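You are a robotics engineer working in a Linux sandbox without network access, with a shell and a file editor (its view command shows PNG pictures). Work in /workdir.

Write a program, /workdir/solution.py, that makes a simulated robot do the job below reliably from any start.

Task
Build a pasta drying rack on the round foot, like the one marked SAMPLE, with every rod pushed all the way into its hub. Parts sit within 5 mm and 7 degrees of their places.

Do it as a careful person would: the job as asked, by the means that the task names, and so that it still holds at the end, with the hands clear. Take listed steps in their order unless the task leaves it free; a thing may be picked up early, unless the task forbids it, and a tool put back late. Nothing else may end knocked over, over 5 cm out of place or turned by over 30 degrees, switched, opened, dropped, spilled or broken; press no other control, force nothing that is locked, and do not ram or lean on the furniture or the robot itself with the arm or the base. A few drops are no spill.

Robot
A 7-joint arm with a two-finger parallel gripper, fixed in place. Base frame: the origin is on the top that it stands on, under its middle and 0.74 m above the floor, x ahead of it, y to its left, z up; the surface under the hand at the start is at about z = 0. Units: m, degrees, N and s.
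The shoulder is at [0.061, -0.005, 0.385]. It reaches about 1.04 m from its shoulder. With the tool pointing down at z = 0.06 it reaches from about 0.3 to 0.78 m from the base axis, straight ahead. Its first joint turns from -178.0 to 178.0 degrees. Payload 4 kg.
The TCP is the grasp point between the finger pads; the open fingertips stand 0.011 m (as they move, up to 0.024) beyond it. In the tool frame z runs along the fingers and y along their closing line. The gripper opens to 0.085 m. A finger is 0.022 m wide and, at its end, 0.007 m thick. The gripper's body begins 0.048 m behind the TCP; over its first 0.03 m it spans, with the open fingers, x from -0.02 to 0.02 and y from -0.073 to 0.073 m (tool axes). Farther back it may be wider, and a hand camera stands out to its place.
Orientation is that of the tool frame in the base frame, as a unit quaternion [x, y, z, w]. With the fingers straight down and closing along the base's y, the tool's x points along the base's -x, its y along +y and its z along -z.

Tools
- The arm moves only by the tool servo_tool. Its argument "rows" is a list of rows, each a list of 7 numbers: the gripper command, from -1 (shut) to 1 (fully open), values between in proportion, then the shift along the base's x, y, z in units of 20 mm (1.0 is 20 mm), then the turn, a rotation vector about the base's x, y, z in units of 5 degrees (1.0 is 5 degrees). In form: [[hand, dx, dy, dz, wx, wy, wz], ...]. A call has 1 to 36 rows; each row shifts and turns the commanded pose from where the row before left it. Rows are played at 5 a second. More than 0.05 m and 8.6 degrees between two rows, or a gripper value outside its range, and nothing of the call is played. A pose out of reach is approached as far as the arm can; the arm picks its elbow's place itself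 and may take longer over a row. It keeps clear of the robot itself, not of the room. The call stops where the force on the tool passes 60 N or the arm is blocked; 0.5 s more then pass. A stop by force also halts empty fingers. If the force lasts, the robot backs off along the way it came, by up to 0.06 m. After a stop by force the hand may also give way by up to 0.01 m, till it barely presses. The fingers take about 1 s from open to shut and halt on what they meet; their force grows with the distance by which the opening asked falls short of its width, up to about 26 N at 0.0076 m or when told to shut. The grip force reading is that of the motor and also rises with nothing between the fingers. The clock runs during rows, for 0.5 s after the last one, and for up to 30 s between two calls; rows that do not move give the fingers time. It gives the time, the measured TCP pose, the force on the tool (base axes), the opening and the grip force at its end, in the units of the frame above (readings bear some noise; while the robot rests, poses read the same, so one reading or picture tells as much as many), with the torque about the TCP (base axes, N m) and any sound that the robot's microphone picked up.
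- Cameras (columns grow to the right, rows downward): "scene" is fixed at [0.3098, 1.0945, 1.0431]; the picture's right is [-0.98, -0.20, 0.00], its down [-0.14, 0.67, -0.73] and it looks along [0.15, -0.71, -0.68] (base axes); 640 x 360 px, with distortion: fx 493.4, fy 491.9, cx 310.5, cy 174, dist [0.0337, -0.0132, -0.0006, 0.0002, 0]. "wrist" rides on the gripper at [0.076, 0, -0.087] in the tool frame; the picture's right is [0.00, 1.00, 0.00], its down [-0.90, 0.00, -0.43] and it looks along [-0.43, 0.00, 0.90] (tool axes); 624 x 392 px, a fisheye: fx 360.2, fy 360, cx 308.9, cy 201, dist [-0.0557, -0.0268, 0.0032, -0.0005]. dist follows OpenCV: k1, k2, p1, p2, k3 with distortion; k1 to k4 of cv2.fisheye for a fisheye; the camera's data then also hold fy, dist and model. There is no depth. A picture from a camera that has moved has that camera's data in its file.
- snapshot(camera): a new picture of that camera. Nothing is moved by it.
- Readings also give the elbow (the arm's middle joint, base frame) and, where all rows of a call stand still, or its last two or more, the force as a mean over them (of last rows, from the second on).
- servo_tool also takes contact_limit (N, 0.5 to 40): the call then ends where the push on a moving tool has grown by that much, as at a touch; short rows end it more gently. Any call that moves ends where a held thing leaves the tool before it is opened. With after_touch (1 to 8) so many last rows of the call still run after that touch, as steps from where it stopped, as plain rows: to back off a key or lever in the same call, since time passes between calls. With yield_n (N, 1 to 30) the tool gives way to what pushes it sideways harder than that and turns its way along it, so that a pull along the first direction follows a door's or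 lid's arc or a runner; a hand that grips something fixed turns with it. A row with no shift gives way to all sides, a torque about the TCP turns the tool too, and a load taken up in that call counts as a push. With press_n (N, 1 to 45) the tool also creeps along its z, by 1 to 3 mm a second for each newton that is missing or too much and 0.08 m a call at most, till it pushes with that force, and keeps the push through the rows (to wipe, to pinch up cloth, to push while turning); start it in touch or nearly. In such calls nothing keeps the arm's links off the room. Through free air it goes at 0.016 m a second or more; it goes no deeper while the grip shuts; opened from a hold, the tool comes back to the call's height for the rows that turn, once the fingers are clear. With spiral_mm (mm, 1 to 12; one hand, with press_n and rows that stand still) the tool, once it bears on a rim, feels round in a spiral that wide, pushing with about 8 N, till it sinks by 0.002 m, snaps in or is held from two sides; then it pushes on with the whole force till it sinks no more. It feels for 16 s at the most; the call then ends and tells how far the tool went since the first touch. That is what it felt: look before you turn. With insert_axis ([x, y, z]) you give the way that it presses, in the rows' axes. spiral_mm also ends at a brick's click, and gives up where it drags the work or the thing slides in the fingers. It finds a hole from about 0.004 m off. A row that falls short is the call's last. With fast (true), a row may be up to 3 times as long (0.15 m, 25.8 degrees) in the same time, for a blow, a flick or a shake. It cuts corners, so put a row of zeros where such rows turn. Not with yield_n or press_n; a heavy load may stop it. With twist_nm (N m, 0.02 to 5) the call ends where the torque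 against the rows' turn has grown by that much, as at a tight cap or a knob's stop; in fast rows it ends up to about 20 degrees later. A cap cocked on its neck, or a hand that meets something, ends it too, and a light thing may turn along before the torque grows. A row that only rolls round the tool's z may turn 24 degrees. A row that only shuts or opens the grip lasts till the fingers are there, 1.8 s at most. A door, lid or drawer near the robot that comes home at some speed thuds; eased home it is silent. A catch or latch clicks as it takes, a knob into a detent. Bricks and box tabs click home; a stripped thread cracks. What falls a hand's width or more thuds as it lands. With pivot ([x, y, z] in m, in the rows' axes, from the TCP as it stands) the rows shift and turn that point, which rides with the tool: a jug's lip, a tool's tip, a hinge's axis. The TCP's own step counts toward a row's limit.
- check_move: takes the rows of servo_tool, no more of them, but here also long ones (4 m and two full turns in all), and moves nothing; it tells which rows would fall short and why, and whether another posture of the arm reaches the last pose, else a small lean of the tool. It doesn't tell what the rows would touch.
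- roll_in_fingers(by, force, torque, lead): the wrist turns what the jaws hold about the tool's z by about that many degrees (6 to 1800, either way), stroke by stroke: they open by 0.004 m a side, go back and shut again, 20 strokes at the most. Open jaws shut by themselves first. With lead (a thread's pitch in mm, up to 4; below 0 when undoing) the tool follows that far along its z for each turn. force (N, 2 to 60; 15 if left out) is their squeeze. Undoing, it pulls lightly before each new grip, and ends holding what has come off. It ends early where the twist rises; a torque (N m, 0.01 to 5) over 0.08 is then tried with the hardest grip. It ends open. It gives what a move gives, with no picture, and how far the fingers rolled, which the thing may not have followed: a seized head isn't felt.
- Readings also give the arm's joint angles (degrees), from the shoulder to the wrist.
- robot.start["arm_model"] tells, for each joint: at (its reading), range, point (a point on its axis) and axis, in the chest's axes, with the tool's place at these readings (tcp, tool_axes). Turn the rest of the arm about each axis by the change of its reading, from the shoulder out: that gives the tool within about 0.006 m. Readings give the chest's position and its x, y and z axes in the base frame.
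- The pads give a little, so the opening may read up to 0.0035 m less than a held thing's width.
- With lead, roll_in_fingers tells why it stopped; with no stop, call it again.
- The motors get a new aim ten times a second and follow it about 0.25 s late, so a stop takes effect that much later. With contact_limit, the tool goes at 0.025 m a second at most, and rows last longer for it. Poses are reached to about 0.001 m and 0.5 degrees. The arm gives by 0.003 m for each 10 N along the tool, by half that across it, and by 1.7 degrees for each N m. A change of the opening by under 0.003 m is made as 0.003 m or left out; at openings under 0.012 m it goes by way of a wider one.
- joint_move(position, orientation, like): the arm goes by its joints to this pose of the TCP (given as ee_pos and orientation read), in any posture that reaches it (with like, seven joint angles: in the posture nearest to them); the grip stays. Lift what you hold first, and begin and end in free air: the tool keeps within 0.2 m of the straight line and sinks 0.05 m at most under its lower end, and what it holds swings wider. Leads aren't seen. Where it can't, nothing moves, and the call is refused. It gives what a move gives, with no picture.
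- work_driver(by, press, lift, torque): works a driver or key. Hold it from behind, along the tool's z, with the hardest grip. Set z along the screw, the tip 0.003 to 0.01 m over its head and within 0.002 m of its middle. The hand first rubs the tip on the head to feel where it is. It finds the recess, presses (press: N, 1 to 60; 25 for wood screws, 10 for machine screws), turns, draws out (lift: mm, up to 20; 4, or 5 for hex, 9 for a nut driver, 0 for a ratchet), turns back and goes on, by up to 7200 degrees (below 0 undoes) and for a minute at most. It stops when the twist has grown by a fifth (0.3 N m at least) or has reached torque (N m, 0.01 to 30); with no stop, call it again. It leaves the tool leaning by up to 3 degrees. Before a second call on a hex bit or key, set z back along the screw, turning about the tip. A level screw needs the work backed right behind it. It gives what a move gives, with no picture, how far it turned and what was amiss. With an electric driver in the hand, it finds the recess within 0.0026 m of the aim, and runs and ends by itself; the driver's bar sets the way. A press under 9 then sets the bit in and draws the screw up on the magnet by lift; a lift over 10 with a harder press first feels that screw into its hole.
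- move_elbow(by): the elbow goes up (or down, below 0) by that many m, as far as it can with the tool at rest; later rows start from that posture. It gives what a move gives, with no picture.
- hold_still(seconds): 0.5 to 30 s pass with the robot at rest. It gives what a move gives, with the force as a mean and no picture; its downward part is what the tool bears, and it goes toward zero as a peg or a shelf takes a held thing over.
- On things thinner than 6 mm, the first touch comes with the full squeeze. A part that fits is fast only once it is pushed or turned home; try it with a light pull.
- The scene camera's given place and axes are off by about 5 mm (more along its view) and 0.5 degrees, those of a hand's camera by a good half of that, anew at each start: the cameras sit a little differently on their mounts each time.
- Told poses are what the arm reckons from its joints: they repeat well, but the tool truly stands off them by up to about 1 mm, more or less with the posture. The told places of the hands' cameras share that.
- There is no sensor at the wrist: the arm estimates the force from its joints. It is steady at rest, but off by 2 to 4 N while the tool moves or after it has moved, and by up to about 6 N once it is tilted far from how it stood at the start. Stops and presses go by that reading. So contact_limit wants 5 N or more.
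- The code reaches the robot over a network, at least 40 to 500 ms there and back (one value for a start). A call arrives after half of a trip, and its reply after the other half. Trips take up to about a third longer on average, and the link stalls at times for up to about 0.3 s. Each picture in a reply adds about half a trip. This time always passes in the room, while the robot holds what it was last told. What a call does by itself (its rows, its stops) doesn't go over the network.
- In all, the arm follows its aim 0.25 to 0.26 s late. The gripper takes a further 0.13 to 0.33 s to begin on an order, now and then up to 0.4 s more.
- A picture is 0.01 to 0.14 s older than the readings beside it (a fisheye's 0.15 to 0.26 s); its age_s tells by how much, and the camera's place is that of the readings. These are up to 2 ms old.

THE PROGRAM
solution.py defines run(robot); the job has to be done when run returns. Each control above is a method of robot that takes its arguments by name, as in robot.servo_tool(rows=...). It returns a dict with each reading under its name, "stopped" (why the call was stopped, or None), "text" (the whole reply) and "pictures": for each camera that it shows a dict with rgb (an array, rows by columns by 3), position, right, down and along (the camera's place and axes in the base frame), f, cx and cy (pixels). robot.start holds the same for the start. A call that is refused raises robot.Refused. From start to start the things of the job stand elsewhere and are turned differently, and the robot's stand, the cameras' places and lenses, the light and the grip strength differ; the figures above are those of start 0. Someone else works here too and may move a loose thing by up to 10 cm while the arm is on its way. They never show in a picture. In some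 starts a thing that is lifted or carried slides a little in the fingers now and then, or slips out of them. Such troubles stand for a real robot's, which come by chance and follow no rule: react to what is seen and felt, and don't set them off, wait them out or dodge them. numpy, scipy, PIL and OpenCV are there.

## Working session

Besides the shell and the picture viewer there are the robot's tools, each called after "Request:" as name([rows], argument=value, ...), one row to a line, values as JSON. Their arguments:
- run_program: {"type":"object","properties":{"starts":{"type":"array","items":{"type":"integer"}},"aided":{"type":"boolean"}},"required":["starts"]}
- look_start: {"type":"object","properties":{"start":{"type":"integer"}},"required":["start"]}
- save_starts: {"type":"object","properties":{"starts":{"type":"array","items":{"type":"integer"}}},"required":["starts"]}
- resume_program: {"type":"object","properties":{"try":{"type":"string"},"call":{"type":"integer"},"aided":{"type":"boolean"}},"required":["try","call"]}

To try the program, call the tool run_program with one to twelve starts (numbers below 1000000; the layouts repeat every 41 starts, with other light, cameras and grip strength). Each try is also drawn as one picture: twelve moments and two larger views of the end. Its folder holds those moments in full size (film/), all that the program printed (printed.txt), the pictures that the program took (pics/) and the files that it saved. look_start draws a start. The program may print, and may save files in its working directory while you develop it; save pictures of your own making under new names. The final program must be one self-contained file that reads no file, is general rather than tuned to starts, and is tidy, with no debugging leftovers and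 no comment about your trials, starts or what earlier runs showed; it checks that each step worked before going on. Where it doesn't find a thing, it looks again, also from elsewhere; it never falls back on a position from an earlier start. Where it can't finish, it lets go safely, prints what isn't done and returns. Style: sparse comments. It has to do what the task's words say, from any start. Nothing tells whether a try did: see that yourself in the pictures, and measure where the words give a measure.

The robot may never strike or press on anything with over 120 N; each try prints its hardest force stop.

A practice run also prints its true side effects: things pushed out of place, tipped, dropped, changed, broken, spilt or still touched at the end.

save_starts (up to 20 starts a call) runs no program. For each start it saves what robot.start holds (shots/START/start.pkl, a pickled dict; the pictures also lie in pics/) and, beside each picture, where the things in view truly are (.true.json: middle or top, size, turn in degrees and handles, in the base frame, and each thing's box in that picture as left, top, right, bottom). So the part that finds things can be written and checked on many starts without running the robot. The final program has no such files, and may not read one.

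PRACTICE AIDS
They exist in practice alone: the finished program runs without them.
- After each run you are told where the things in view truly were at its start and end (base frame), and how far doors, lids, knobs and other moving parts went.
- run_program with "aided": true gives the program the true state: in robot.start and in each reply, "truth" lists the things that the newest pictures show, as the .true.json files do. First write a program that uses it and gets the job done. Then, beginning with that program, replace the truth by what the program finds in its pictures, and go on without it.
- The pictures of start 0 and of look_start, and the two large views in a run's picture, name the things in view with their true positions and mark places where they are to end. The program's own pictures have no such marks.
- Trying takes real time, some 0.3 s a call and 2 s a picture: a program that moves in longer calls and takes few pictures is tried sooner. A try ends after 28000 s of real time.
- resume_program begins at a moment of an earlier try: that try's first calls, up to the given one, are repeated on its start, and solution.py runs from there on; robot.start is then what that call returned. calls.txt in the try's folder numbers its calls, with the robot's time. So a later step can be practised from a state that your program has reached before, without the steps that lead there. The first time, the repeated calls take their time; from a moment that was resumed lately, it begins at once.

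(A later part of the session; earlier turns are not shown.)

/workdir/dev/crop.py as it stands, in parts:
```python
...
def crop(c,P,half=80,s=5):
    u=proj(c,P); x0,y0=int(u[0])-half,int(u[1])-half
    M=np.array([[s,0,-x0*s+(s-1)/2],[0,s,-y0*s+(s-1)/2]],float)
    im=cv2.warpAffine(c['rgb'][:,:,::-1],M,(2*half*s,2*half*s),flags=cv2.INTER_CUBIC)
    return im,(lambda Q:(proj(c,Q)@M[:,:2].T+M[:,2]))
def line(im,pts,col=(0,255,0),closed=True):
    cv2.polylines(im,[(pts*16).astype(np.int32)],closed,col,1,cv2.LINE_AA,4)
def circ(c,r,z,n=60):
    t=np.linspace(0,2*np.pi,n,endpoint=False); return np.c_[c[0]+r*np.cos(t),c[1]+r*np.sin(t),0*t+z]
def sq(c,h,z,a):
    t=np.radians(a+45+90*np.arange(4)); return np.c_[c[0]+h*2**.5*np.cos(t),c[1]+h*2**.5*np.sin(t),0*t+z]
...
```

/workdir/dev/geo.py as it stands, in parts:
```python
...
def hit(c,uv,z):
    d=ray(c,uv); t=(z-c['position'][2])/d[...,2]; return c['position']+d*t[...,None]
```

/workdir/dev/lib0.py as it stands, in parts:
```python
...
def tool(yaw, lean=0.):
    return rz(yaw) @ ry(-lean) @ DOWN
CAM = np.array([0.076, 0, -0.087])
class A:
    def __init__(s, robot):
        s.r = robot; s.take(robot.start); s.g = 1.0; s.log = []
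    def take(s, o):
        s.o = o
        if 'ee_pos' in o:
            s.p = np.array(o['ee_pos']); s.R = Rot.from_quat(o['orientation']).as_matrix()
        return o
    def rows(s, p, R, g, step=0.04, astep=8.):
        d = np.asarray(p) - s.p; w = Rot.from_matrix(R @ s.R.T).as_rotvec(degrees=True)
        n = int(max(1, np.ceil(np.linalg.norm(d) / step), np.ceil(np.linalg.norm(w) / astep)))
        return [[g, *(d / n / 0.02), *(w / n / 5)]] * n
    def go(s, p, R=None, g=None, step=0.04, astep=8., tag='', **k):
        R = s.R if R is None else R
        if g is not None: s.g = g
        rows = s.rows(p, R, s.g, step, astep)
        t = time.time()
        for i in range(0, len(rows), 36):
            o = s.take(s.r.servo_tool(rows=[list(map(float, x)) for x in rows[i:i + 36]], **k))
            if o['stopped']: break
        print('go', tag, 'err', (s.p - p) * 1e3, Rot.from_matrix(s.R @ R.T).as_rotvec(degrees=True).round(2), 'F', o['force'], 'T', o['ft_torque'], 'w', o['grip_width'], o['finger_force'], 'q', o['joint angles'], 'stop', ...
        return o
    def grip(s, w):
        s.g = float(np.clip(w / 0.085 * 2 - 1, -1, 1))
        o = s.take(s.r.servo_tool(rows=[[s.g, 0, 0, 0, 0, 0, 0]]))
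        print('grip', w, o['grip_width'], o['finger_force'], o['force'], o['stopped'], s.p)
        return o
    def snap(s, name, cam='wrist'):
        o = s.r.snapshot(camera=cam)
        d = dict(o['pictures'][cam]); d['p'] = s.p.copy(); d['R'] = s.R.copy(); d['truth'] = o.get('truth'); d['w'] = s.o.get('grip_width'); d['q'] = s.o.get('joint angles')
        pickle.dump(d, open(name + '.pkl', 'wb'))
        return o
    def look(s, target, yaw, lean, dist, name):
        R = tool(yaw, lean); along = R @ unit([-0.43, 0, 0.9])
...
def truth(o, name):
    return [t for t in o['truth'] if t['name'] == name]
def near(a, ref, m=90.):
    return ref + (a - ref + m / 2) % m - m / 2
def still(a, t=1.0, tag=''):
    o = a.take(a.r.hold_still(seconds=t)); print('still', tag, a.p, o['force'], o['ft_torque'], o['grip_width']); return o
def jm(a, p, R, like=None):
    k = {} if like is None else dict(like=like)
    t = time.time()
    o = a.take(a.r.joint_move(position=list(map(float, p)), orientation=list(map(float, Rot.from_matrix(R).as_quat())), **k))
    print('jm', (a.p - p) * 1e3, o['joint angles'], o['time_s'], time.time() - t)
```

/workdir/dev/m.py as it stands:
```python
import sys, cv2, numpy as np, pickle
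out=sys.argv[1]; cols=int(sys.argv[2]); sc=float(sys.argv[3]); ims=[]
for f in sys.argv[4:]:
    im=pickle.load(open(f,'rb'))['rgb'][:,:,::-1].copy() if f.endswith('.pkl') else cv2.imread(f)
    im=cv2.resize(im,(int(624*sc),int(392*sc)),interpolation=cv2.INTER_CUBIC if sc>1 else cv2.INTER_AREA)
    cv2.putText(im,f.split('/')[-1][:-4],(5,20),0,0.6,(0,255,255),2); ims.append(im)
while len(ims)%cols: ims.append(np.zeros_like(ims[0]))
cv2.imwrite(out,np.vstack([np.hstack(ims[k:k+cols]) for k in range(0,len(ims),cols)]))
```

Request:
run_program(starts=[3], aided=true)

```text
start 3: the program ran to its end; ended at 82 s after 55 calls; force stops 0; side effects: none; picture: runs/005_start3/film.png
truly, at the start (base frame, m): round rack foot middle [0.431, -0.029, 0.02], turned 96.0 degrees; rack post middle [0.585, -0.102, 0.083], turned -140.0 degrees; rack hub middle [0.623, 0.016, 0.031], turned 21.0 degrees; drying rod middle [0.592, -0.419, 0.018], turned 106.0 degrees; drying rod middle [0.584, -0.39, 0.018], turned 106.0 degrees; drying rod middle [0.575, -0.359, 0.018], turned 106.0 degrees; drying rod middle [0.566, -0.329, 0.018], turned 106.0 degrees; rack hub middle [0.407, 0.127, 0.031], turned 136.0 degrees; drying rod middle [0.557, -0.298, 0.018], turned 106.0 degrees; drying rod middle [0.548, -0.267, 0.018], turned 106.0 degrees; drying rod middle [0.571, 0.221, 0.018], turned 107.0 degrees; drying rod middle [0.561, 0.252, 0.018], turned 107.0 degrees; rack hub middle [0.329, 0.325, 0.031], turned -17.0 degrees; drying rod middle [0.552, 0.282, 0.018], turned 107.0 degrees; drying rod middle [0.542, 0.313, 0.018], turned 107.0 degrees; drying rod middle [0.532, 0.343, 0.018], turned 107.0 degrees
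truly, at the end (base frame, m): round rack foot middle [0.431, -0.029, 0.02], turned 96.0 degrees; rack post middle [0.585, -0.102, 0.083], turned -140.0 degrees; rack hub middle [0.623, 0.016, 0.031], turned 21.0 degrees; drying rod middle [0.592, -0.419, 0.018], turned 106.0 degrees; drying rod middle [0.584, -0.39, 0.018], turned 106.0 degrees; drying rod middle [0.575, -0.359, 0.018], turned 106.0 degrees; drying rod middle [0.566, -0.329, 0.018], turned 106.0 degrees; rack hub middle [0.407, 0.127, 0.031], turned 136.0 degrees; drying rod middle [0.557, -0.298, 0.018], turned 106.0 degrees; drying rod middle [0.548, -0.267, 0.018], turned 106.0 degrees; drying rod middle [0.571, 0.221, 0.018], turned 107.0 degrees; drying rod middle [0.561, 0.252, 0.018], turned 107.0 degrees; rack hub middle [0.329, 0.325, 0.031], turned -17.0 degrees; drying rod middle [0.552, 0.282, 0.018], turned 107.0 degrees; drying rod middle [0.542, 0.313, 0.018], turned 107.0 degrees; drying rod middle [0.532, 0.343, 0.018], turned 107.0 degrees
ked; the commanded pose now lies on the row's line, as far along as the tool got t 54.5 real 3.4 []
time_s: 54.5
ee_pos: [0.4499, 0.2397, 0.0238]
orientation: [0.985, 0.173, 0.002, -0.001]
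force: [0.0, -0.7, 0.4]
ft_torque: [0.1, -0.03, 0.11]
grip_width: 0.0
finger_force: 26.8
joint angles: [32.8, 54.8, 2.2, 104.3, -5.4, 20.8, -6.6]
elbow: [0.352, 0.1821, 0.6272]
joints allow a turn about the tool's z of: [220.0, -240.0]
chest position: [0.0, 0.0, 0.3848]
chest axes: [[1.0, 0.0, 0.0], [0.0, 1.0,
still touch 0.000000 [0.4497 0.2397 0.0238] [-0.2, -0.8, 0.2] [0.1, -0.03, 0.1] 0.0
go  err [0.1 0.  0.3] [-0.09 -0.13 -0.  ] F [0.9, -0.5, -1.6] T [0.17, 0.09, -0.15] w 0.0 27.6 q [33.0, 52.7, 2.4, 104.5, -5.2, 22.6, -6.7] stop None t 56.7 real 1.3 []
grip 0.03 0.03 0.1 [0.8, -0.4, -1.6] None [0.4503 0.2401 0.0402]
go  err [ 0.  -0.2  0. ] [0.11 0.02 0.  ] F [-0.4, -0.9, -0.9] T [0.03, 0.02, -0.04] w 0.03 0.0 q [33.8, 39.2, 3.7, 103.7, -4.0, 36.8, -7.8] stop None t 59.7 real 1.9 []
go  err [ 0.2  1.2 -0.1] [0.11 0.01 0.19] F [-0.5, -0.9, -0.3] T [0.06, -0.04, 0.21] w 0.03 0.2 q [-2.1, 32.7, 3.3, 119.9, -4.0, 27.5, 14.7] stop None t 62.6 real 3.7 []
go  err [ 0.1 -0.4 -0.1] [0.11 0.01 0.19] F [-1.0, -0.7, -0.5] T [0.1, -0.1, -0.02] w 0.03 0.1 q [-3.9, 47.9, 1.2, 121.1, -4.9, 11.2, 15.7] stop None t 65.0 real 2.6 []
still  [ 0.4311 -0.0294  0.0489] [-1.0, -0.6, -0.5] [0.09, -0.1, -0.04] 0.03
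grip 0 0.016 36.7 [-0.7, 0.3, -0.3] None [ 0.431  -0.0296  0.049 ]
still  [ 0.4311 -0.0296  0.049 ] [0.1, -1.0, -0.4] [0.23, 0.08, -0.19] 0.016
go  err [ 0.5 -0.7  0.3] [0. 0. 0.] F [-0.6, -1.0, -4.4] T [0.18, -0.03, -0.19] w 0.016 37.1 q [-3.3, 44.8, 2.0, 120.7, -4.6, 15.0, 15.4] stop None t 73.6 real 5.9 []
still  [ 0.4315 -0.0302  0.069 ] [-0.6, -0.9, -4.5] [0.17, -0.04, -0.18] 0.016
[{'name': 'round rack foot', 'centre': [0.432, -0.03, 0.039], 'size': [0.164, 0.164, 0.039], 'yaw': 96.0, 'tilt': 0, 'foot_top_z': [0.02, 0.059]}]
go  err [-0.6  0.5  1.2] [-0.21 -0.36 -0.16] F [-1.2, -1.7, -0.7] T [0.35, 0.15, -0.05] w 0.016 36.3 q [-3.3, 47.6, 1.5, 121.6, -5.0, 10.6, 15.2] stop None t 78.8 real 6.5 []
grip 0.03 0.0304 0.0 [-0.6, -1.8, -0.7] None [ 0.4311 -0.0285  0.0494]
go  err [-0.3 -0.2 -0.6] [0. 0. 0.] F [-0.6, -0.4, -0.4] T [0.03, -0.11, -0.1] w 0.0304 0.1 q [-2.0, 32.7, 3.4, 120.3, -3.7, 26.8, 14.1] stop None t 81.5 real 2.1 []
[{'name': 'round rack foot', 'centre': [0.431, -0.029, 0.02], 'size': [0.164, 0.164, 0.039], 'yaw': 96.0, 'tilt': 0, 'foot_top_z': [0.0, 0.039]}]
```

```bash
cd /workdir; grep -E "^(still|grip |jm|go)" runs/005_start3/printed.txt | cut -c1-330 | head -34; cd runs/005_start3; python3 ../../dev/m.py ../../pics/a.png 3 1 tip85.pkl tip40.pkl tip15.pkl tip0.pkl f1.pkl f2.pkl f3.pkl f4.pkl f5.pkl
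```

```text
go  err [-0.4  0.   0.3] [0. 0. 0.] F [0.4, -1.7, -0.2] T [0.37, 0.11, -0.16] w 0.0851 0.1 q [-29.6, 40.8, -63.7, 82.3, 36.6, 79.2, 144.8] stop None t 1.4 real 1.8 []
jm [-0.4  0.4  0. ] [32.3, 24.6, 4.1, 95.6, -1.8, 59.9, -7.5] 9.9 11.525031328201294
grip 0.085 0.0851 0.0 [0.7, -0.7, 0.2] None [0.4497 0.2202 0.3   ]
go  err [-0.3  0.2 -0.7] [ 0.11  0.02 -0.08] F [-0.5, -0.7, -0.3] T [0.05, -0.13, 0.01] w 0.0851 0.0 q [33.0, 53.5, 2.5, 104.3, -5.6, 22.3, -6.4] stop None t 13.1 real 2.7 []
go  err [ 0.2  0.3 10.8] [ 0.02 -0.11 -0.  ] F [-0.9, 0.0, 1.2] T [-0.05, -0.15, 0.06] w 0.0851 0.3 q [32.9, 56.6, 2.3, 103.7, -5.8, 19.7, -6.4] stop stopped in row 16: the force on the tool changed by as much as was asked; the commanded pose now lies on the row's line, as far along as the tool got t 17.2 real 5.3 []
still touch 0.085000 [0.4501 0.2402 0.0109] [-0.7, -0.1, 1.0] [-0.05, -0.13, 0.07] 0.0851
go  err [-0.6 -0.8 -0.1] [0. 0. 0.] F [-0.6, -0.8, 0.6] T [0.22, 0.02, -0.11] w 0.0851 0.2 q [33.0, 52.7, 2.5, 104.6, -5.5, 22.6, -6.5] stop None t 19.5 real 1.2 []
grip 0.056 0.0562 0.1 [-0.5, -0.7, 0.6] None [0.4496 0.2394 0.0399]
go  err [ 0.7  0.  -0.1] [-0.08  0.45 -0.08] F [-0.5, -1.6, 0.2] T [0.16, -0.05, 0.04] w 0.0562 0.0 q [33.0, 53.6, 2.5, 103.7, -5.5, 23.2, -6.5] stop None t 21.9 real 1.2 []
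go  err [ 0.6  0.2 19.7] [ 0.02 -0.11 -0.  ] F [-0.4, -1.9, 1.4] T [0.32, 0.03, 0.12] w 0.0562 0.7 q [32.9, 55.6, 2.4, 103.4, -5.6, 21.5, -6.5] stop stopped in row 11: the force on the tool changed by as much as was asked; the commanded pose now lies on the row's line, as far along as the tool got t 25.1 real 4.0 []
still touch 0.056000 [0.4506 0.2402 0.0197] [-0.4, -1.8, 1.3] [0.3, 0.02, 0.11] 0.0562
go  err [-0.8 -0.6 -0.4] [0. 0. 0.] F [-0.3, -1.1, -0.4] T [0.19, 0.04, -0.17] w 0.0562 0.1 q [33.0, 52.9, 2.5, 104.2, -5.4, 23.4, -6.6] stop None t 27.3 real 1.3 []
grip 0.04 0.0403 0.1 [-0.3, -1.1, -0.2] None [0.4494 0.2397 0.0396]
go  err [ 0.1 -0.1  0.3] [ 0.25 -0.07 -0.08] F [-0.3, -1.4, 0.9] T [0.17, 0.06, 0.11] w 0.0403 0.1 q [33.0, 53.4, 2.4, 104.4, -5.5, 22.2, -6.6] stop None t 29.8 real 1.3 []
go  err [ 0.3  0.2 22.4] [-0.11 -0.02 -0.  ] F [-0.5, -1.2, 0.9] T [0.14, -0.11, 0.02] w 0.0403 0.1 q [33.0, 55.1, 2.3, 104.0, -5.6, 20.9, -6.6] stop stopped in row 10: the force on the tool changed by as much as was asked; the commanded pose now lies on the row's line, as far along as the tool got t 32.7 real 3.3 []
still touch 0.040000 [0.4503 0.2402 0.0225] [-0.6, -1.2, 0.7] [0.13, -0.1, 0.0] 0.0403
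go  err [-0.2  0.3 -0.2] [0.09 0.13 0.  ] F [-0.5, -0.9, -0.6] T [0.06, -0.01, -0.08] w 0.0403 0.1 q [33.0, 52.7, 2.5, 104.6, -5.4, 22.6, -6.6] stop None t 35.1 real 1.1 []
grip 0.026 0.0262 0.0 [-0.5, -0.9, -0.6] None [0.4498 0.2404 0.0396]
go  err [ 0.5 -0.5  0.1] [ 0.25 -0.07 -0.08] F [-0.4, -1.2, -0.4] T [0.09, -0.14, 0.12] w 0.0262 0.1 q [32.9, 53.4, 2.4, 104.4, -5.4, 22.1, -6.5] stop None t 37.3 real 1.2 []
go  err [ 0.2 -0.7 23.9] [-0.09 -0.13 -0.  ] F [0.8, -0.3, 0.1] T [0.01, 0.26, 0.18] w 0.0262 0.2 q [32.8, 54.8, 2.3, 104.2, -5.5, 20.8, -6.5] stop stopped in row 8: the force on the tool changed by as much as was asked; the commanded pose now lies on the row's line, as far along as the tool got t 40.0 real 2.9 []
still touch 0.026000 [0.4502 0.2393 0.0239] [0.7, -0.3, -0.1] [-0.01, 0.27, 0.18] 0.0262
go  err [-0.3  0.3 -0.3] [0. 0. 0.] F [0.4, 0.2, -1.5] T [0.01, 0.12, -0.06] w 0.0262 0.0 q [33.1, 52.8, 2.5, 104.5, -5.4, 22.6, -6.7] stop None t 42.2 real 1.3 []
grip 0.015 0.0152 0.1 [0.9, 0.0, -1.3] None [0.4499 0.2404 0.0396]
go  err [-0.3 -0.3 -0.2] [-0.28 -0.4  -0.08] F [0.7, -0.6, -0.1] T [0.16, 0.16, 0.13] w 0.0152 0.0 q [33.7, 53.4, 3.0, 104.5, -5.3, 22.0, -7.1] stop None t 44.4 real 1.1 []
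go  err [ 0.2  0.2 24.4] [0.11 0.02 0.  ] F [1.0, -1.6, 0.7] T [0.33, 0.12, 0.15] w 0.0152 0.1 q [33.6, 54.8, 2.8, 104.2, -5.3, 20.9, -7.1] stop stopped in row 9: the force on the tool changed by as much as was asked; the commanded pose now lies on the row's line, as far along as the tool got t 47.2 real 3.0 []
still touch 0.015000 [0.4501 0.2402 0.0244] [0.9, -1.7, 0.5] [0.35, 0.12, 0.14] 0.0152
go  err [-0.1 -0.1  0. ] [ 0.02 -0.11  0.  ] F [0.1, -1.1, -0.6] T [0.05, 0.03, -0.15] w 0.0152 0.0 q [33.7, 52.7, 3.0, 104.6, -5.2, 22.5, -7.2] stop None t 49.5 real 1.4 []
grip 0.0 0.0 27.7 [-0.1, -1.4, -0.3] None [0.4498 0.2398 0.0397]
go  err [-0.2 -0.1  0.3] [ 0.25 -0.07 -0.08] F [0.1, -1.7, 0.8] T [0.23, 0.07, -0.06] w 0.0 27.2 q [32.9, 53.3, 2.3, 104.5, -5.3, 22.0, -6.7] stop None t 51.8 real 1.2 []
go  err [-0.1 -0.3 23.8] [-0.09 -0.13 -0.  ] F [0.0, -0.7, 0.4] T [0.1, -0.03, 0.11] w 0.0 26.8 q [32.8, 54.8, 2.2, 104.3, -5.4, 20.8, -6.6] stop stopped in row 9: the force on the tool changed by as much as was asked; the commanded pose now lies on the row's line, as far along as the tool got t 54.5 real 3.4 []
still touch 0.000000 [0.4497 0.2397 0.0238] [-0.2, -0.8, 0.2] [0.1, -0.03, 0.1] 0.0
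go  err [0.1 0.  0.3] [-0.09 -0.13 -0.  ] F [0.9, -0.5, -1.6] T [0.17, 0.09, -0.15] w 0.0 27.6 q [33.0, 52.7, 2.4, 104.5, -5.2, 22.6, -6.7] stop None t 56.7 real 1.3 []
grip 0.03 0.03 0.1 [0.8, -0.4, -1.6] None [0.4503 0.2401 0.0402]
go  err [ 0.  -0.2  0. ] [0.11 0.02 0.  ] F [-0.4, -0.9, -0.9] T [0.03, 0.02, -0.04] w 0.03 0.0 q [33.8, 39.2, 3.7, 103.7, -4.0, 36.8, -7.8] stop None t 59.7 real 1.9 []
```

View /workdir/pics/a.png

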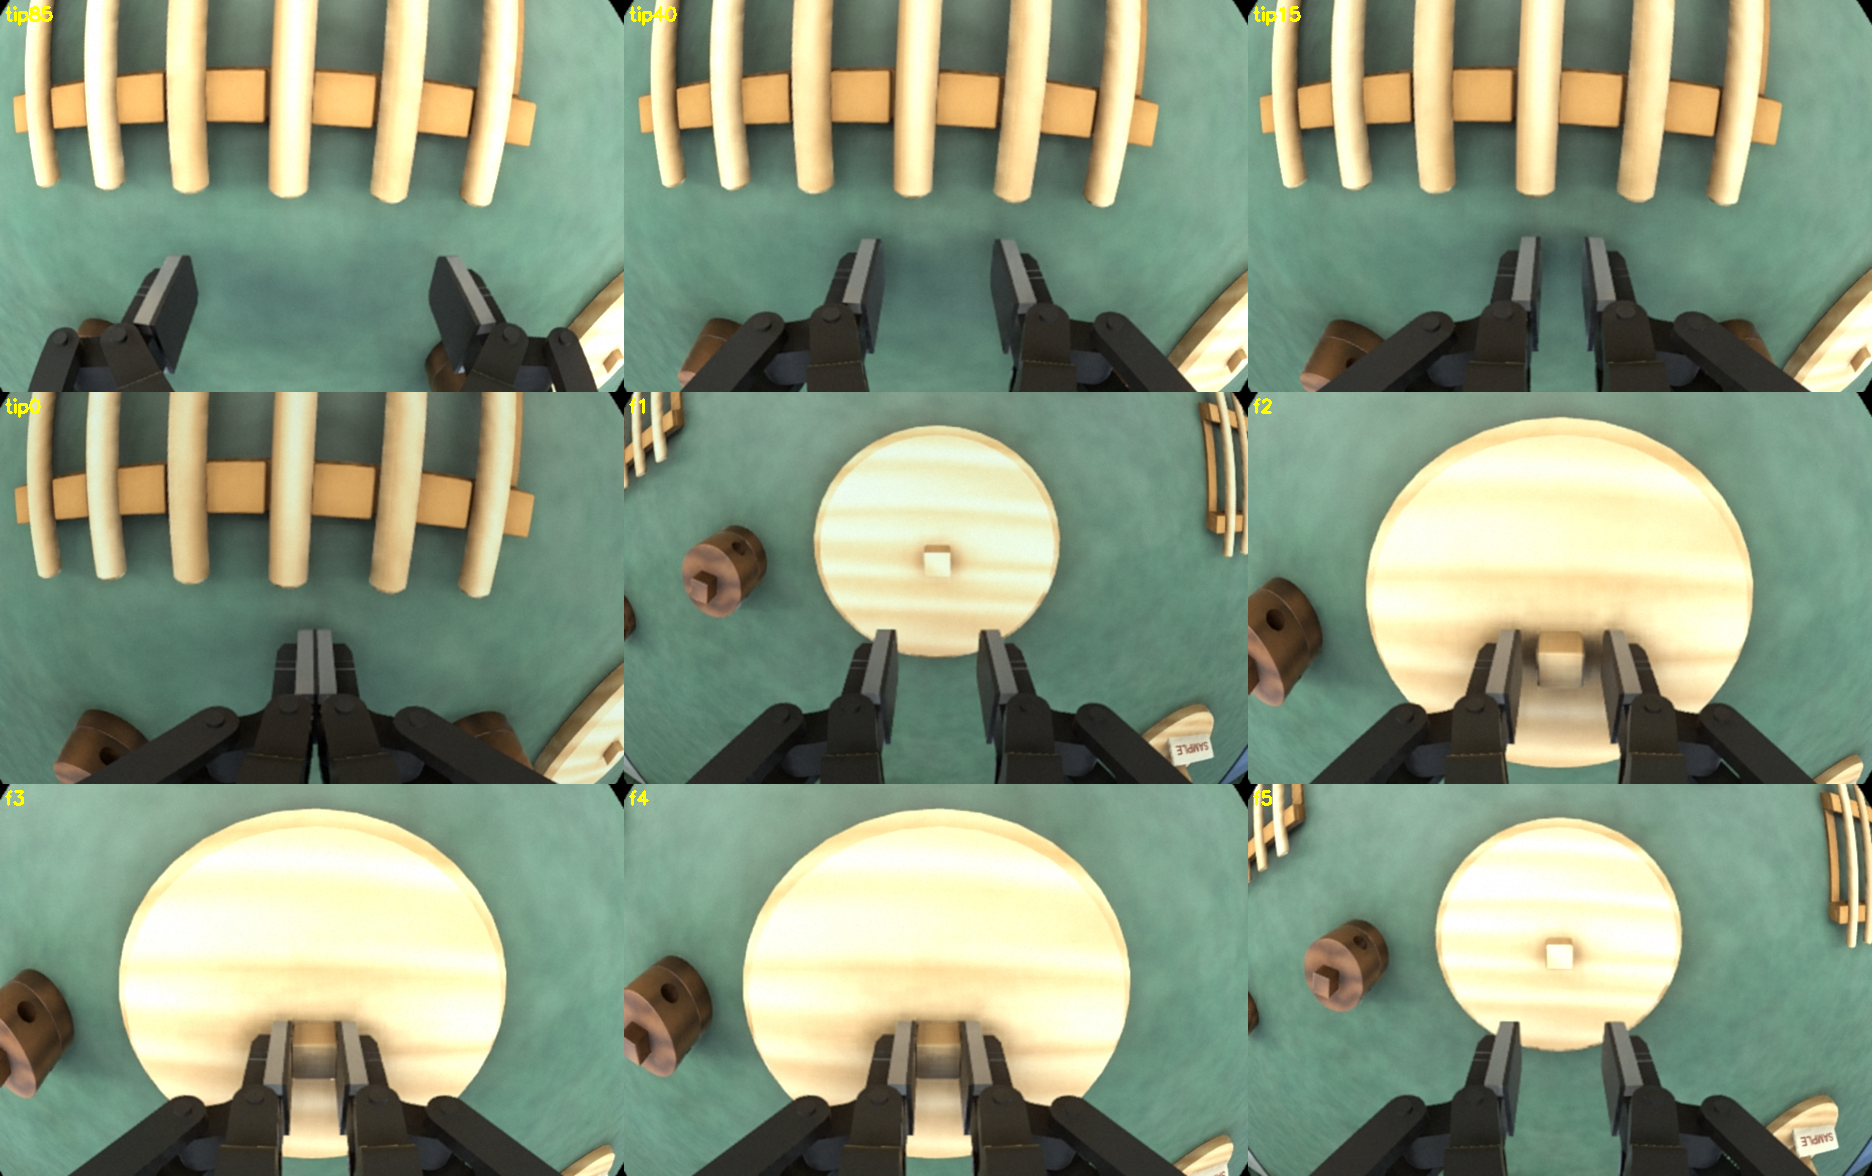

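```bash
cd /workdir; cat > dev/e3.py <<'E'
def run(robot):
    a = A(robot)
    a.go(a.p + [0, 0, 0.08])
    jm(a, np.array([0.45, 0.0, 0.25]), tool(180), [0, 25, 0, 100, 0, 55, 0])
    cmd = np.array([0.45, 0.0, 0.25]); R0 = tool(180)
    def mv(d, n=1, z=0, **k):
        nonlocal cmd
        d = np.array(d) / 1000.
        cmd = cmd + d
        o = a.take(robot.servo_tool(rows=[[1, *map(float, d / n / 0.02), 0, 0, 0]] * n + [[1, 0, 0, 0, 0, 0, 0]] * z, **k))
        print(d * 1000, n, z, 'err', ((a.p - cmd) * 1000).round(1), Rot.from_matrix(a.R @ R0.T).as_rotvec(degrees=True).round(2), o['force'], o['time_s'])
    for i in range(6): mv([10, 0, 0]); mv([-10, 0, 0])
    for i in range(8): mv([0.2, 0, 0])
    for i in range(8): mv([0, 0.2, 0])
    for i in range(8): mv([0, 0, -0.2])
    for i in range(3): mv([0, 0, 0])
    for i in range(3): mv([0, 0, -20], 2, 3); mv([0, 0, 20], 2, 3)
    for i in range(3): mv([0, 20, 0], 10, 0); mv([0, -20, 0], 10, 0)
    for i in range(8): mv([0, 0, -2], 1, 0)
    for i in range(2):
        still(a)
        c = a.snap('s%d' % i)['pictures']['wrist']; print((c['position'] - a.p) @ a.R, np.array([c['right'], c['down'], c['along']]) @ a.R)
E
cat dev/lib0.py dev/e3.py > solution.py
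```

```text
(no output)
```

Request:
run_program(starts=[3], aided=true)

```text
start 3: the program ran to its end; ended at 84 s after 65 calls; force stops 0; side effects: none; picture: runs/006_start3/film.png
truly, at the start (base frame, m): round rack foot middle [0.431, -0.029, 0.02], turned 96.0 degrees; rack post middle [0.585, -0.102, 0.083], turned -140.0 degrees; rack hub middle [0.623, 0.016, 0.031], turned 21.0 degrees; drying rod middle [0.592, -0.419, 0.018], turned 106.0 degrees; drying rod middle [0.584, -0.39, 0.018], turned 106.0 degrees; drying rod middle [0.575, -0.359, 0.018], turned 106.0 degrees; drying rod middle [0.566, -0.329, 0.018], turned 106.0 degrees; rack hub middle [0.407, 0.127, 0.031], turned 136.0 degrees; drying rod middle [0.557, -0.298, 0.018], turned 106.0 degrees; drying rod middle [0.548, -0.267, 0.018], turned 106.0 degrees; drying rod middle [0.571, 0.221, 0.018], turned 107.0 degrees; drying rod middle [0.561, 0.252, 0.018], turned 107.0 degrees; rack hub middle [0.329, 0.325, 0.031], turned -17.0 degrees; drying rod middle [0.552, 0.282, 0.018], turned 107.0 degrees; drying rod middle [0.542, 0.313, 0.018], turned 107.0 degrees; drying rod middle [0.532, 0.343, 0.018], turned 107.0 degrees
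truly, at the end (base frame, m): round rack foot middle [0.431, -0.029, 0.02], turned 96.0 degrees; rack post middle [0.585, -0.102, 0.083], turned -140.0 degrees; rack hub middle [0.623, 0.016, 0.031], turned 21.0 degrees; drying rod middle [0.592, -0.419, 0.018], turned 106.0 degrees; drying rod middle [0.584, -0.39, 0.018], turned 106.0 degrees; drying rod middle [0.575, -0.359, 0.018], turned 106.0 degrees; drying rod middle [0.566, -0.329, 0.018], turned 106.0 degrees; rack hub middle [0.407, 0.127, 0.031], turned 136.0 degrees; drying rod middle [0.557, -0.298, 0.018], turned 106.0 degrees; drying rod middle [0.548, -0.267, 0.018], turned 106.0 degrees; drying rod middle [0.571, 0.221, 0.018], turned 107.0 degrees; drying rod middle [0.561, 0.252, 0.018], turned 107.0 degrees; rack hub middle [0.329, 0.325, 0.031], turned -17.0 degrees; drying rod middle [0.552, 0.282, 0.018], turned 107.0 degrees; drying rod middle [0.542, 0.313, 0.018], turned 107.0 degrees; drying rod middle [0.532, 0.343, 0.018], turned 107.0 degrees
 1 0 err [-0.1 -0.   0.5] [0.23 0.11 0.11] [0.3, -0.3, -1.3] 40.1
[ 0.   0.  -0.2] 1 0 err [ 0.  -0.3 -0.4] [0.23 0.23 0.11] [0.3, -0.5, -1.1] 41.0
[ 0.   0.  -0.2] 1 0 err [ 0.  -0.3 -0.1] [0.23 0.11 0.11] [0.3, -0.4, -1.1] 42.0
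[ 0.   0.  -0.2] 1 0 err [ 0.  -0.3  0.1] [0.23 0.11 0.11] [0.4, -0.5, -1.2] 42.9
[0. 0. 0.] 1 0 err [ 0.  -0.3  0.1] [0.23 0.11 0.11] [0.4, -0.5, -1.2] 43.8
[0. 0. 0.] 1 0 err [ 0.  -0.3  0.1] [0.23 0.11 0.11] [0.3, -0.5, -1.2] 44.7
[0. 0. 0.] 1 0 err [ 0.  -0.3  0.1] [0.23 0.11 0.11] [0.3, -0.5, -1.2] 45.6
[  0.   0. -20.] 2 3 err [ 0.3 -0.   0.1] [0.23 0.11 0.11] [0.5, -1.3, -0.4] 47.3
[ 0.  0. 20.] 2 3 err [ 0.2 -0.   0.1] [0.23 0.11 0.11] [-0.3, -0.9, -1.2] 49.0
[  0.   0. -20.] 2 3 err [ 0.  -0.2 -0.2] [0.23 0.11 0.11] [-0.4, -1.4, 0.2] 50.7
[ 0.  0. 20.] 2 3 err [-0.2 -0.5  0.2] [0.23 0.11 0.11] [0.2, -1.4, -0.1] 52.5
[  0.   0. -20.] 2 3 err [-0.1  0.1  0.1] [0.23 0.11 0.11] [0.0, -1.1, -0.2] 54.2
[ 0.  0. 20.] 2 3 err [-0.2  0.1  0.4] [0.23 0.11 0.11] [-0.4, -0.9, -1.4] 56.0
[ 0. 20.  0.] 10 0 err [ 0.2 -0.1 -0.3] [0.23 0.11 0.11] [-0.6, -1.9, -0.7] 58.7
[  0. -20.   0.] 10 0 err [-0.3 -0.5 -0.4] [0.23 0.11 0.11] [-0.1, -1.2, -0.4] 61.4
[ 0. 20.  0.] 10 0 err [ 0.2 -0.5  0.4] [0.23 0.11 0.11] [0.6, -1.1, 0.3] 64.1
[  0. -20.   0.] 10 0 err [ 0.3 -0.3  0.1] [0.23 0.11 0.11] [1.1, -0.4, -0.6] 66.8
[ 0. 20.  0.] 10 0 err [0.5 0.  0. ] [0.23 0.11 0.11] [0.3, -1.9, -0.2] 69.7
[  0. -20.   0.] 10 0 err [-0.1 -0.4  0.5] [0.23 0.11 0.11] [-0.1, -0.5, -1.2] 72.4
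[ 0.  0. -2.] 1 0 err [ 0.1 -0.4 -0.1] [0.23 0.23 0.11] [0.2, -0.8, -0.6] 73.3
[ 0.  0. -2.] 1 0 err [ 0.  -0.1 -0.3] [0.23 0.23 0.11] [0.3, -1.3, -0.1] 74.2
[ 0.  0. -2.] 1 0 err [ 0.1 -0.2  0. ] [0.23 0.23 0.11] [0.4, -1.4, 0.0] 75.2
[ 0.  0. -2.] 1 0 err [-0.1 -0.4 -0.1] [0.23 0.23 0.11] [0.5, -1.4, 0.3] 76.1
[ 0.  0. -2.] 1 0 err [-0.2 -0.2 -0.1] [0.23 0.11 0.11] [0.3, -1.5, 0.5] 77.0
[ 0.  0. -2.] 1 0 err [-0.1 -0.4  0. ] [0.23 0.11 0.11] [0.2, -1.6, 0.5] 77.9
[ 0.  0. -2.] 1 0 err [-0.1 -0.2 -0.3] [0.23 0.23 0.11] [0.3, -1.2, 0.2] 78.8
[ 0.  0. -2.] 1 0 err [-0.3 -0.1 -0.5] [0.23 0.23 0.11] [0.1, -1.1, 0.0] 79.7
still  [0.4514 0.0015 0.2321] [0.1, -1.1, 0.0] [0.15, 0.1, 0.26] 0.0851
[ 0.0762  0.     -0.0857] [[ 0.0011  1.     -0.0008]
 [-0.9022  0.0006 -0.4313]
 [-0.4313  0.0011  0.9022]]
still  [0.4514 0.0015 0.2321] [0.1, -1.1, 0.1] [0.14, 0.12, 0.27] 0.0851
[ 0.0762  0.0001 -0.0857] [[ 0.001   1.     -0.0008]
 [-0.9022  0.0006 -0.4313]
 [-0.4313  0.0011  0.9022]]
```

```bash
cd /workdir; cat runs/006*/printed.txt | cut -c1-200
```

```text
go  err [-0.4  0.   0.3] [0. 0. 0.] F [0.4, -1.7, -0.2] T [0.37, 0.11, -0.16] w 0.0851 0.1 q [-29.6, 40.8, -63.7, 82.3, 36.6, 79.2, 144.8] stop None t 1.4 real 1.7 []
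jm [ 0.5 -0.2  0.1] [-4.4, 22.7, -5.4, 110.3, 2.6, 47.2, -2.2] 9.7 9.792494773864746
[10.  0.  0.] 1 0 err [ 0.5 -0.2 -0.2] [0.23 0.11 0.11] [-0.3, -0.7, -0.1] 10.6
[-10.   0.   0.] 1 0 err [ 0.3 -0.1  0.5] [0.23 0.11 0.11] [0.6, -0.4, -0.8] 11.5
[10.  0.  0.] 1 0 err [ 0.  -0.3  0.4] [0.23 0.23 0.11] [-0.2, -0.4, -0.7] 12.5
[-10.   0.   0.] 1 0 err [ 0.5 -0.2 -0.1] [0.23 0.11 0.11] [0.6, -1.0, -0.5] 13.4
[10.  0.  0.] 1 0 err [ 0.  -0.3  0.2] [0.23 0.23 0.11] [-1.4, -0.3, 0.0] 14.3
[-10.   0.   0.] 1 0 err [-0.3 -0.1 -0.6] [0.23 0.11 0.11] [-0.1, -0.4, -0.6] 15.3
[10.  0.  0.] 1 0 err [ 0.  -0.3  0.1] [0.23 0.11 0.11] [-0.7, -0.9, -0.2] 16.2
[-10.   0.   0.] 1 0 err [ 0.  -0.3  0.6] [0.23 0.11 0.11] [0.5, -0.1, 0.0] 17.1
[10.  0.  0.] 1 0 err [0.3 0.1 0.5] [0.23 0.11 0.11] [-1.0, -0.4, 0.4] 18.1
[-10.   0.   0.] 1 0 err [-0.3 -0.   0. ] [0.23 0.11 0.11] [-0.1, 0.0, -0.3] 19.0
[10.  0.  0.] 1 0 err [-0.1 -0.3  0.1] [0.23 0.23 0.11] [-0.8, 0.2, -0.6] 19.9
[-10.   0.   0.] 1 0 err [ 0.1 -0.   0. ] [0.23 0.11 0.11] [0.9, -0.5, -1.5] 20.8
[0.2 0.  0. ] 1 0 err [-0.2  0.1  0. ] [0.23 0.11 0.11] [1.0, -0.6, -1.4] 21.7
[0.2 0.  0. ] 1 0 err [-0.4  0.1 -0.1] [0.23 0.11 0.11] [1.1, -0.5, -1.4] 22.7
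[0.2 0.  0. ] 1 0 err [-0.6  0.1 -0.1] [0.23 0.11 0.11] [1.0, -0.6, -1.4] 23.6
[0.2 0.  0. ] 1 0 err [-0.2 -0.3 -0.2] [0.23 0.23 0.11] [0.5, -0.6, -0.8] 24.5
[0.2 0.  0. ] 1 0 err [-0.3 -0.3 -0.1] [0.23 0.11 0.11] [0.5, -0.6, -0.8] 25.4
[0.2 0.  0. ] 1 0 err [-0.6 -0.3 -0.1] [0.23 0.11 0.11] [0.5, -0.6, -0.8] 26.3
[0.2 0.  0. ] 1 0 err [-0.8 -0.3 -0.1] [0.23 0.11 0.11] [0.5, -0.7, -0.8] 27.2
[0.2 0.  0. ] 1 0 err [ 0.2  0.5 -0.1] [0.23 0.11 0.11] [0.4, -0.7, -0.8] 28.1
[0.  0.2 0. ] 1 0 err [0.1 0.2 0. ] [0.23 0.11 0.11] [0.4, -0.7, -0.9] 29.0
[0.  0.2 0. ] 1 0 err [0.1 0.  0. ] [0.23 0.11 0.11] [0.4, -0.7, -0.8] 29.9
[0.  0.2 0. ] 1 0 err [ 0.1 -0.2  0. ] [0.23 0.11 0.11] [0.3, -0.7, -0.8] 30.8
[0.  0.2 0. ] 1 0 err [ 0.1 -0.4 -0.1] [0.23 0.11 0.11] [0.4, -0.7, -0.8] 31.8
[0.  0.2 0. ] 1 0 err [ 0.1 -0.6  0. ] [0.23 0.11 0.11] [0.4, -0.7, -0.9] 32.7
[0.  0.2 0. ] 1 0 err [-0.5 -0.  -0.4] [0.23 0.11 0.11] [0.5, -0.6, -1.1] 33.8
[0.  0.2 0. ] 1 0 err [-0.4 -0.3 -0.3] [0.23 0.11 0.11] [0.5, -0.6, -1.1] 34.7
[0.  0.2 0. ] 1 0 err [-0.4 -0.5 -0.4] [0.23 0.11 0.11] [0.5, -0.6, -1.2] 35.6
[ 0.   0.  -0.2] 1 0 err [-0.4 -0.5 -0.2] [0.23 0.11 0.11] [0.5, -0.6, -1.2] 36.5
[ 0.   0.  -0.2] 1 0 err [-0.4 -0.5  0. ] [0.23 0.11 0.11] [0.5, -0.6, -1.2] 37.4
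[ 0.   0.  -0.2] 1 0 err [-0.4 -0.5  0.2] [0.23 0.11 0.11] [0.5, -0.6, -1.2] 38.3
[ 0.   0.  -0.2] 1 0 err [0.  0.1 0.2] [0.23 0.11 0.11] [0.3, -0.4, -1.3] 39.2
[ 0.   0.  -0.2] 1 0 err [-0.1 -0.   0.5] [0.23 0.11 0.11] [0.3, -0.3, -1.3] 40.1
[ 0.   0.  -0.2] 1 0 err [ 0.  -0.3 -0.4] [0.23 0.23 0.11] [0.3, -0.5, -1.1] 41.0
[ 0.   0.  -0.2] 1 0 err [ 0.  -0.3 -0.1] [0.23 0.11 0.11] [0.3, -0.4, -1.1] 42.0
[ 0.   0.  -0.2] 1 0 err [ 0.  -0.3  0.1] [0.23 0.11 0.11] [0.4, -0.5, -1.2] 42.9
[0. 0. 0.] 1 0 err [ 0.  -0.3  0.1] [0.23 0.11 0.11] [0.4, -0.5, -1.2] 43.8
[0. 0. 0.] 1 0 err [ 0.  -0.3  0.1] [0.23 0.11 0.11] [0.3, -0.5, -1.2] 44.7
[0. 0. 0.] 1 0 err [ 0.  -0.3  0.1] [0.23 0.11 0.11] [0.3, -0.5, -1.2] 45.6
[  0.   0. -20.] 2 3 err [ 0.3 -0.   0.1] [0.23 0.11 0.11] [0.5, -1.3, -0.4] 47.3
[ 0.  0. 20.] 2 3 err [ 0.2 -0.   0.1] [0.23 0.11 0.11] [-0.3, -0.9, -1.2] 49.0
[  0.   0. -20.] 2 3 err [ 0.  -0.2 -0.2] [0.23 0.11 0.11] [-0.4, -1.4, 0.2] 50.7
[ 0.  0. 20.] 2 3 err [-0.2 -0.5  0.2] [0.23 0.11 0.11] [0.2, -1.4, -0.1] 52.5
[  0.   0. -20.] 2 3 err [-0.1  0.1  0.1] [0.23 0.11 0.11] [0.0, -1.1, -0.2] 54.2
[ 0.  0. 20.] 2 3 err [-0.2  0.1  0.4] [0.23 0.11 0.11] [-0.4, -0.9, -1.4] 56.0
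[ 0. 20.  0.] 10 0 err [ 0.2 -0.1 -0.3] [0.23 0.11 0.11] [-0.6, -1.9, -0.7] 58.7
[  0. -20.   0.] 10 0 err [-0.3 -0.5 -0.4] [0.23 0.11 0.11] [-0.1, -1.2, -0.4] 61.4
[ 0. 20.  0.] 10 0 err [ 0.2 -0.5  0.4] [0.23 0.11 0.11] [0.6, -1.1, 0.3] 64.1
[  0. -20.   0.] 10 0 err [ 0.3 -0.3  0.1] [0.23 0.11 0.11] [1.1, -0.4, -0.6] 66.8
[ 0. 20.  0.] 10 0 err [0.5 0.  0. ] [0.23 0.11 0.11] [0.3, -1.9, -0.2] 69.7
[  0. -20.   0.] 10 0 err [-0.1 -0.4  0.5] [0.23 0.11 0.11] [-0.1, -0.5, -1.2] 72.4
[ 0.  0. -2.] 1 0 err [ 0.1 -0.4 -0.1] [0.23 0.23 0.11] [0.2, -0.8, -0.6] 73.3
[ 0.  0. -2.] 1 0 err [ 0.  -0.1 -0.3] [0.23 0.23 0.11] [0.3, -1.3, -0.1] 74.2
[ 0.  0. -2.] 1 0 err [ 0.1 -0.2  0. ] [0.23 0.23 0.11] [0.4, -1.4, 0.0] 75.2
[ 0.  0. -2.] 1 0 err [-0.1 -0.4 -0.1] [0.23 0.23 0.11] [0.5, -1.4, 0.3] 76.1
[ 0.  0. -2.] 1 0 err [-0.2 -0.2 -0.1] [0.23 0.11 0.11] [0.3, -1.5, 0.5] 77.0
[ 0.  0. -2.] 1 0 err [-0.1 -0.4  0. ] [0.23 0.11 0.11] [0.2, -1.6, 0.5] 77.9
[ 0.  0. -2.] 1 0 err [-0.1 -0.2 -0.3] [0.23 0.23 0.11] [0.3, -1.2, 0.2] 78.8
[ 0.  0. -2.] 1 0 err [-0.3 -0.1 -0.5] [0.23 0.23 0.11] [0.1, -1.1, 0.0] 79.7
still  [0.4514 0.0015 0.2321] [0.1, -1.1, 0.0] [0.15, 0.1, 0.26] 0.0851
[ 0.0762  0.     -0.0857] [[ 0.0011  1.     -0.0008]
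 [-0.9022  0.0006 -0.4313]
 [-0.4313  0.0011  0.9022]]
still  [0.4514 0.0015 0.2321] [0.1, -1.1, 0.1] [0.14, 0.12, 0.27] 0.0851
[ 0.0762  0.0001 -0.0857] [[ 0.001   1.     -0.0008]
 [-0.9022  0.0006 -0.4313]
 [-0.4313  0.0011  0.9022]]
```

```bash
cd /workdir; cat > dev/c2.py <<'E'
import sys; sys.path.insert(0,'dev')
from crop import *
ims=[]
for i in [2,3,4,9]:
    c=pickle.load(open(f'shots/{i}/start.pkl','rb'))['pictures']['wrist']
    h=[t for t in json.load(open(f'shots/{i}/pics/000_scene.true.json'))['things'] if t['name']=='rack post'][0]
    p=np.array(h['centre']); im,f=crop(c,p+[0,0,0.02],half=80,s=4)
    for z in (0,0.15): line(im,f(circ(p,0.02,z)))
    for z in (0.15,0.165): line(im,f(sq(p,0.008,z,h['yaw'])),(0,0,255))
    ims.append(im)
cv2.imwrite('pics/a.png',np.vstack([np.hstack(ims[:2]),np.hstack(ims[2:])]))
c=pickle.load(open(f'shots/3/start.pkl','rb'))['pictures']['wrist']
print(hit(c,[177,224],0.025))
c=pickle.load(open(f'shots/3/start.pkl','rb'))['pictures']['scene']
print(hit(c,[200,120],0.022))
E
python3 dev/c2.py
```

```text
[ 0.6476 -0.1021  0.025 ]
[ 0.2179 -0.3794  0.022 ]
```

View /workdir/pics/a.png

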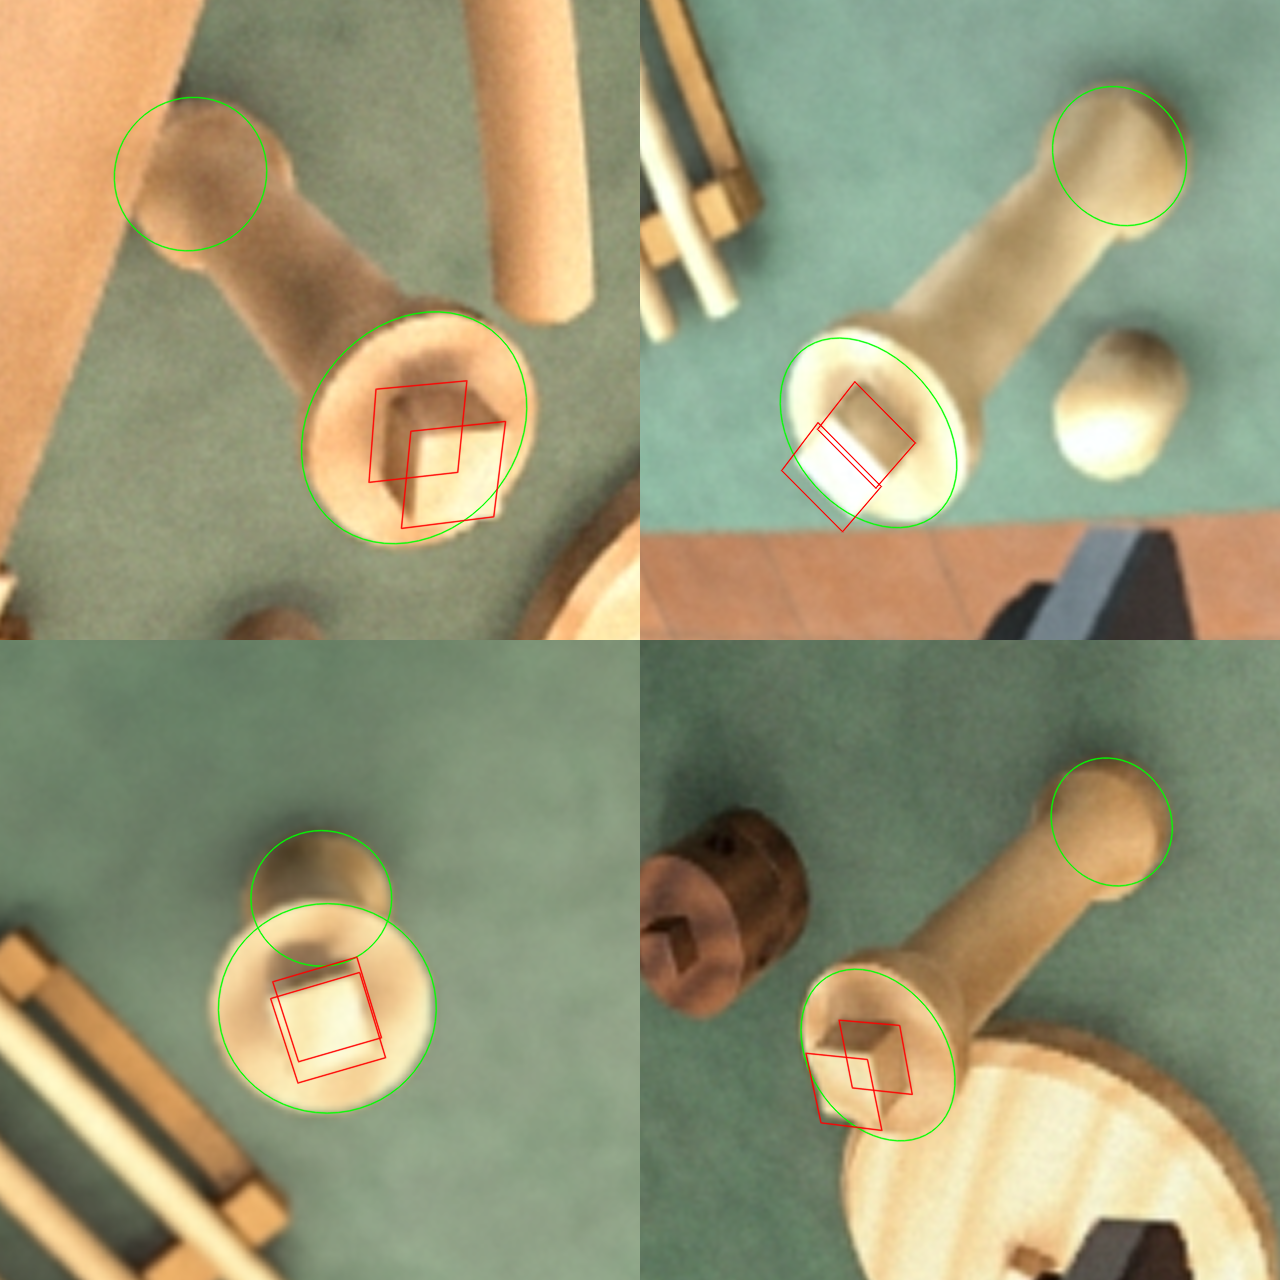

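```bash
cd /workdir; python3 - <<'E'
s=open('dev/lib0.py').read()
i=s.index('class A:'); j=s.index('    def grip(s, w):')
s=s[:i]+'''class A:
    def __init__(s, robot):
        s.r = robot; s.take(robot.start); s.g = 1.0 if s.o['grip_width'] > 0.08 else (-1. if s.o['finger_force'] > 8 else s.o['grip_width'] / 0.0425 - 1); s.sync()
    def sync(s): s.cp, s.cR = s.p.copy(), s.R.copy()
    def take(s, o):
        s.o = o
        if 'ee_pos' in o:
            s.p = np.array(o['ee_pos']); s.R = Rot.from_quat(o['orientation']).as_matrix()
        return o
    def rows(s, p, R, g, step=0.04, astep=8.):
        d = np.asarray(p) - s.cp; w = Rot.from_matrix(R @ s.cR.T).as_rotvec(degrees=True)
        n = int(max(1, np.ceil(np.linalg.norm(d) / step), np.ceil(np.linalg.norm(w) / astep)))
        return [[g, *(d / n / 0.02), *(w / n / 5)]] * n
    def go(s, p, R=None, g=None, step=0.04, astep=8., tag='', **k):
        R = s.cR if R is None else R; p = np.array(p, float)
        if g is not None: s.g = g
        rows = s.rows(p, R, s.g, step, astep)
        for i in range(0, len(rows), 36):
            o = s.take(s.r.servo_tool(rows=[list(map(float, x)) for x in rows[i:i + 36]], **k))
            if o['stopped']: break
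        if o['stopped'] or 'press_n' in k or 'yield_n' in k: s.sync()
        else: s.cp, s.cR = p, R
        print('go', tag, 'err', ((s.p - p) * 1e3).round(1), Rot.from_matrix(s.R @ R.T).as_rotvec(degrees=True).round(1), 'F', o['force'], 'w', o['grip_width'], 'q', np.round(o['joint angles']).astype(int), 'stop', o['stopped'] and o['stopped'][:70], 't', o['time_s'], [l for l in o['text'].split('\\n') if 'sound' in l or 'heard' in l])
        return o
'''+s[j:]
s=s.replace("    print('jm',","    a.sync(); print('jm',")
open('dev/lib0.py','w').write(s)
E
cat > dev/e4.py <<'E'
def pick(a, xy, yaw, top, name):
    a.grip(0.034)
    a.go([*xy, 0.3], tool(yaw))
    a.go([*xy, top + 0.07]); a.snap(name + '_a')
    a.go([*xy, top + 0.0255], step=0.02); a.snap(name + '_b')
    a.grip(0); a.snap(name + '_c')
    a.go([*xy, 0.3]); still(a)
def run(robot):
    a = A(robot)
    foot = truth(robot.start, 'round rack foot')[0]; f = np.array(foot['centre'])
    post = truth(robot.start, 'rack post')[0]
    a.go(a.p + [0, 0, 0.08])
    jm(a, np.array([0.45, 0.0, 0.3]), tool(180), [0, 25, 0, 100, 0, 55, 0])
    pick(a, post['centre'][:2], near(post['yaw'], 170), 0.15, 'post')
    y = near(foot['yaw'], 180)
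    a.go([f[0], f[1], 0.3], tool(y))
    a.go([f[0], f[1], 0.039 + 0.1755 + 0.004]); a.snap('post_d')
    for k in range(11):
        o = a.go(a.cp - [0, 0, 0.002], tag='dn %.4f' % (a.cp[2] - 0.002 - 0.1755))
        if o['force'][2] > 8: break
    a.snap('post_e')
    a.grip(0.034)
    a.go([f[0], f[1], 0.3]); o = a.snap('post_f'); print(truth(o, 'rack post'), truth(o, 'round rack foot'))
    hub = min(truth(o, 'rack hub'), key=lambda t: np.linalg.norm(np.array(t['centre']) - f))
    yh = near(hub['yaw'] + 30, 190)
    pick(a, hub['centre'][:2], yh, 0.046, 'hub')
    a.go([f[0], f[1], 0.3], tool(y + 30))
    a.go([f[0], f[1], 0.189 + 0.0715 + 0.004]); a.snap('hub_d')
    for k in range(11):
        o = a.go(a.cp - [0, 0, 0.002], tag='dn %.4f' % (a.cp[2] - 0.002 - 0.0715))
        if o['force'][2] > 8: break
    a.snap('hub_e')
    a.grip(0.034)
    a.go([f[0], f[1], 0.33]); o = a.snap('hub_f'); print(truth(o, 'rack post'), truth(o, 'round rack foot'), truth(o, 'rack hub'))
E
cat dev/lib0.py dev/e4.py > solution.py
```

```text
(no output)
```

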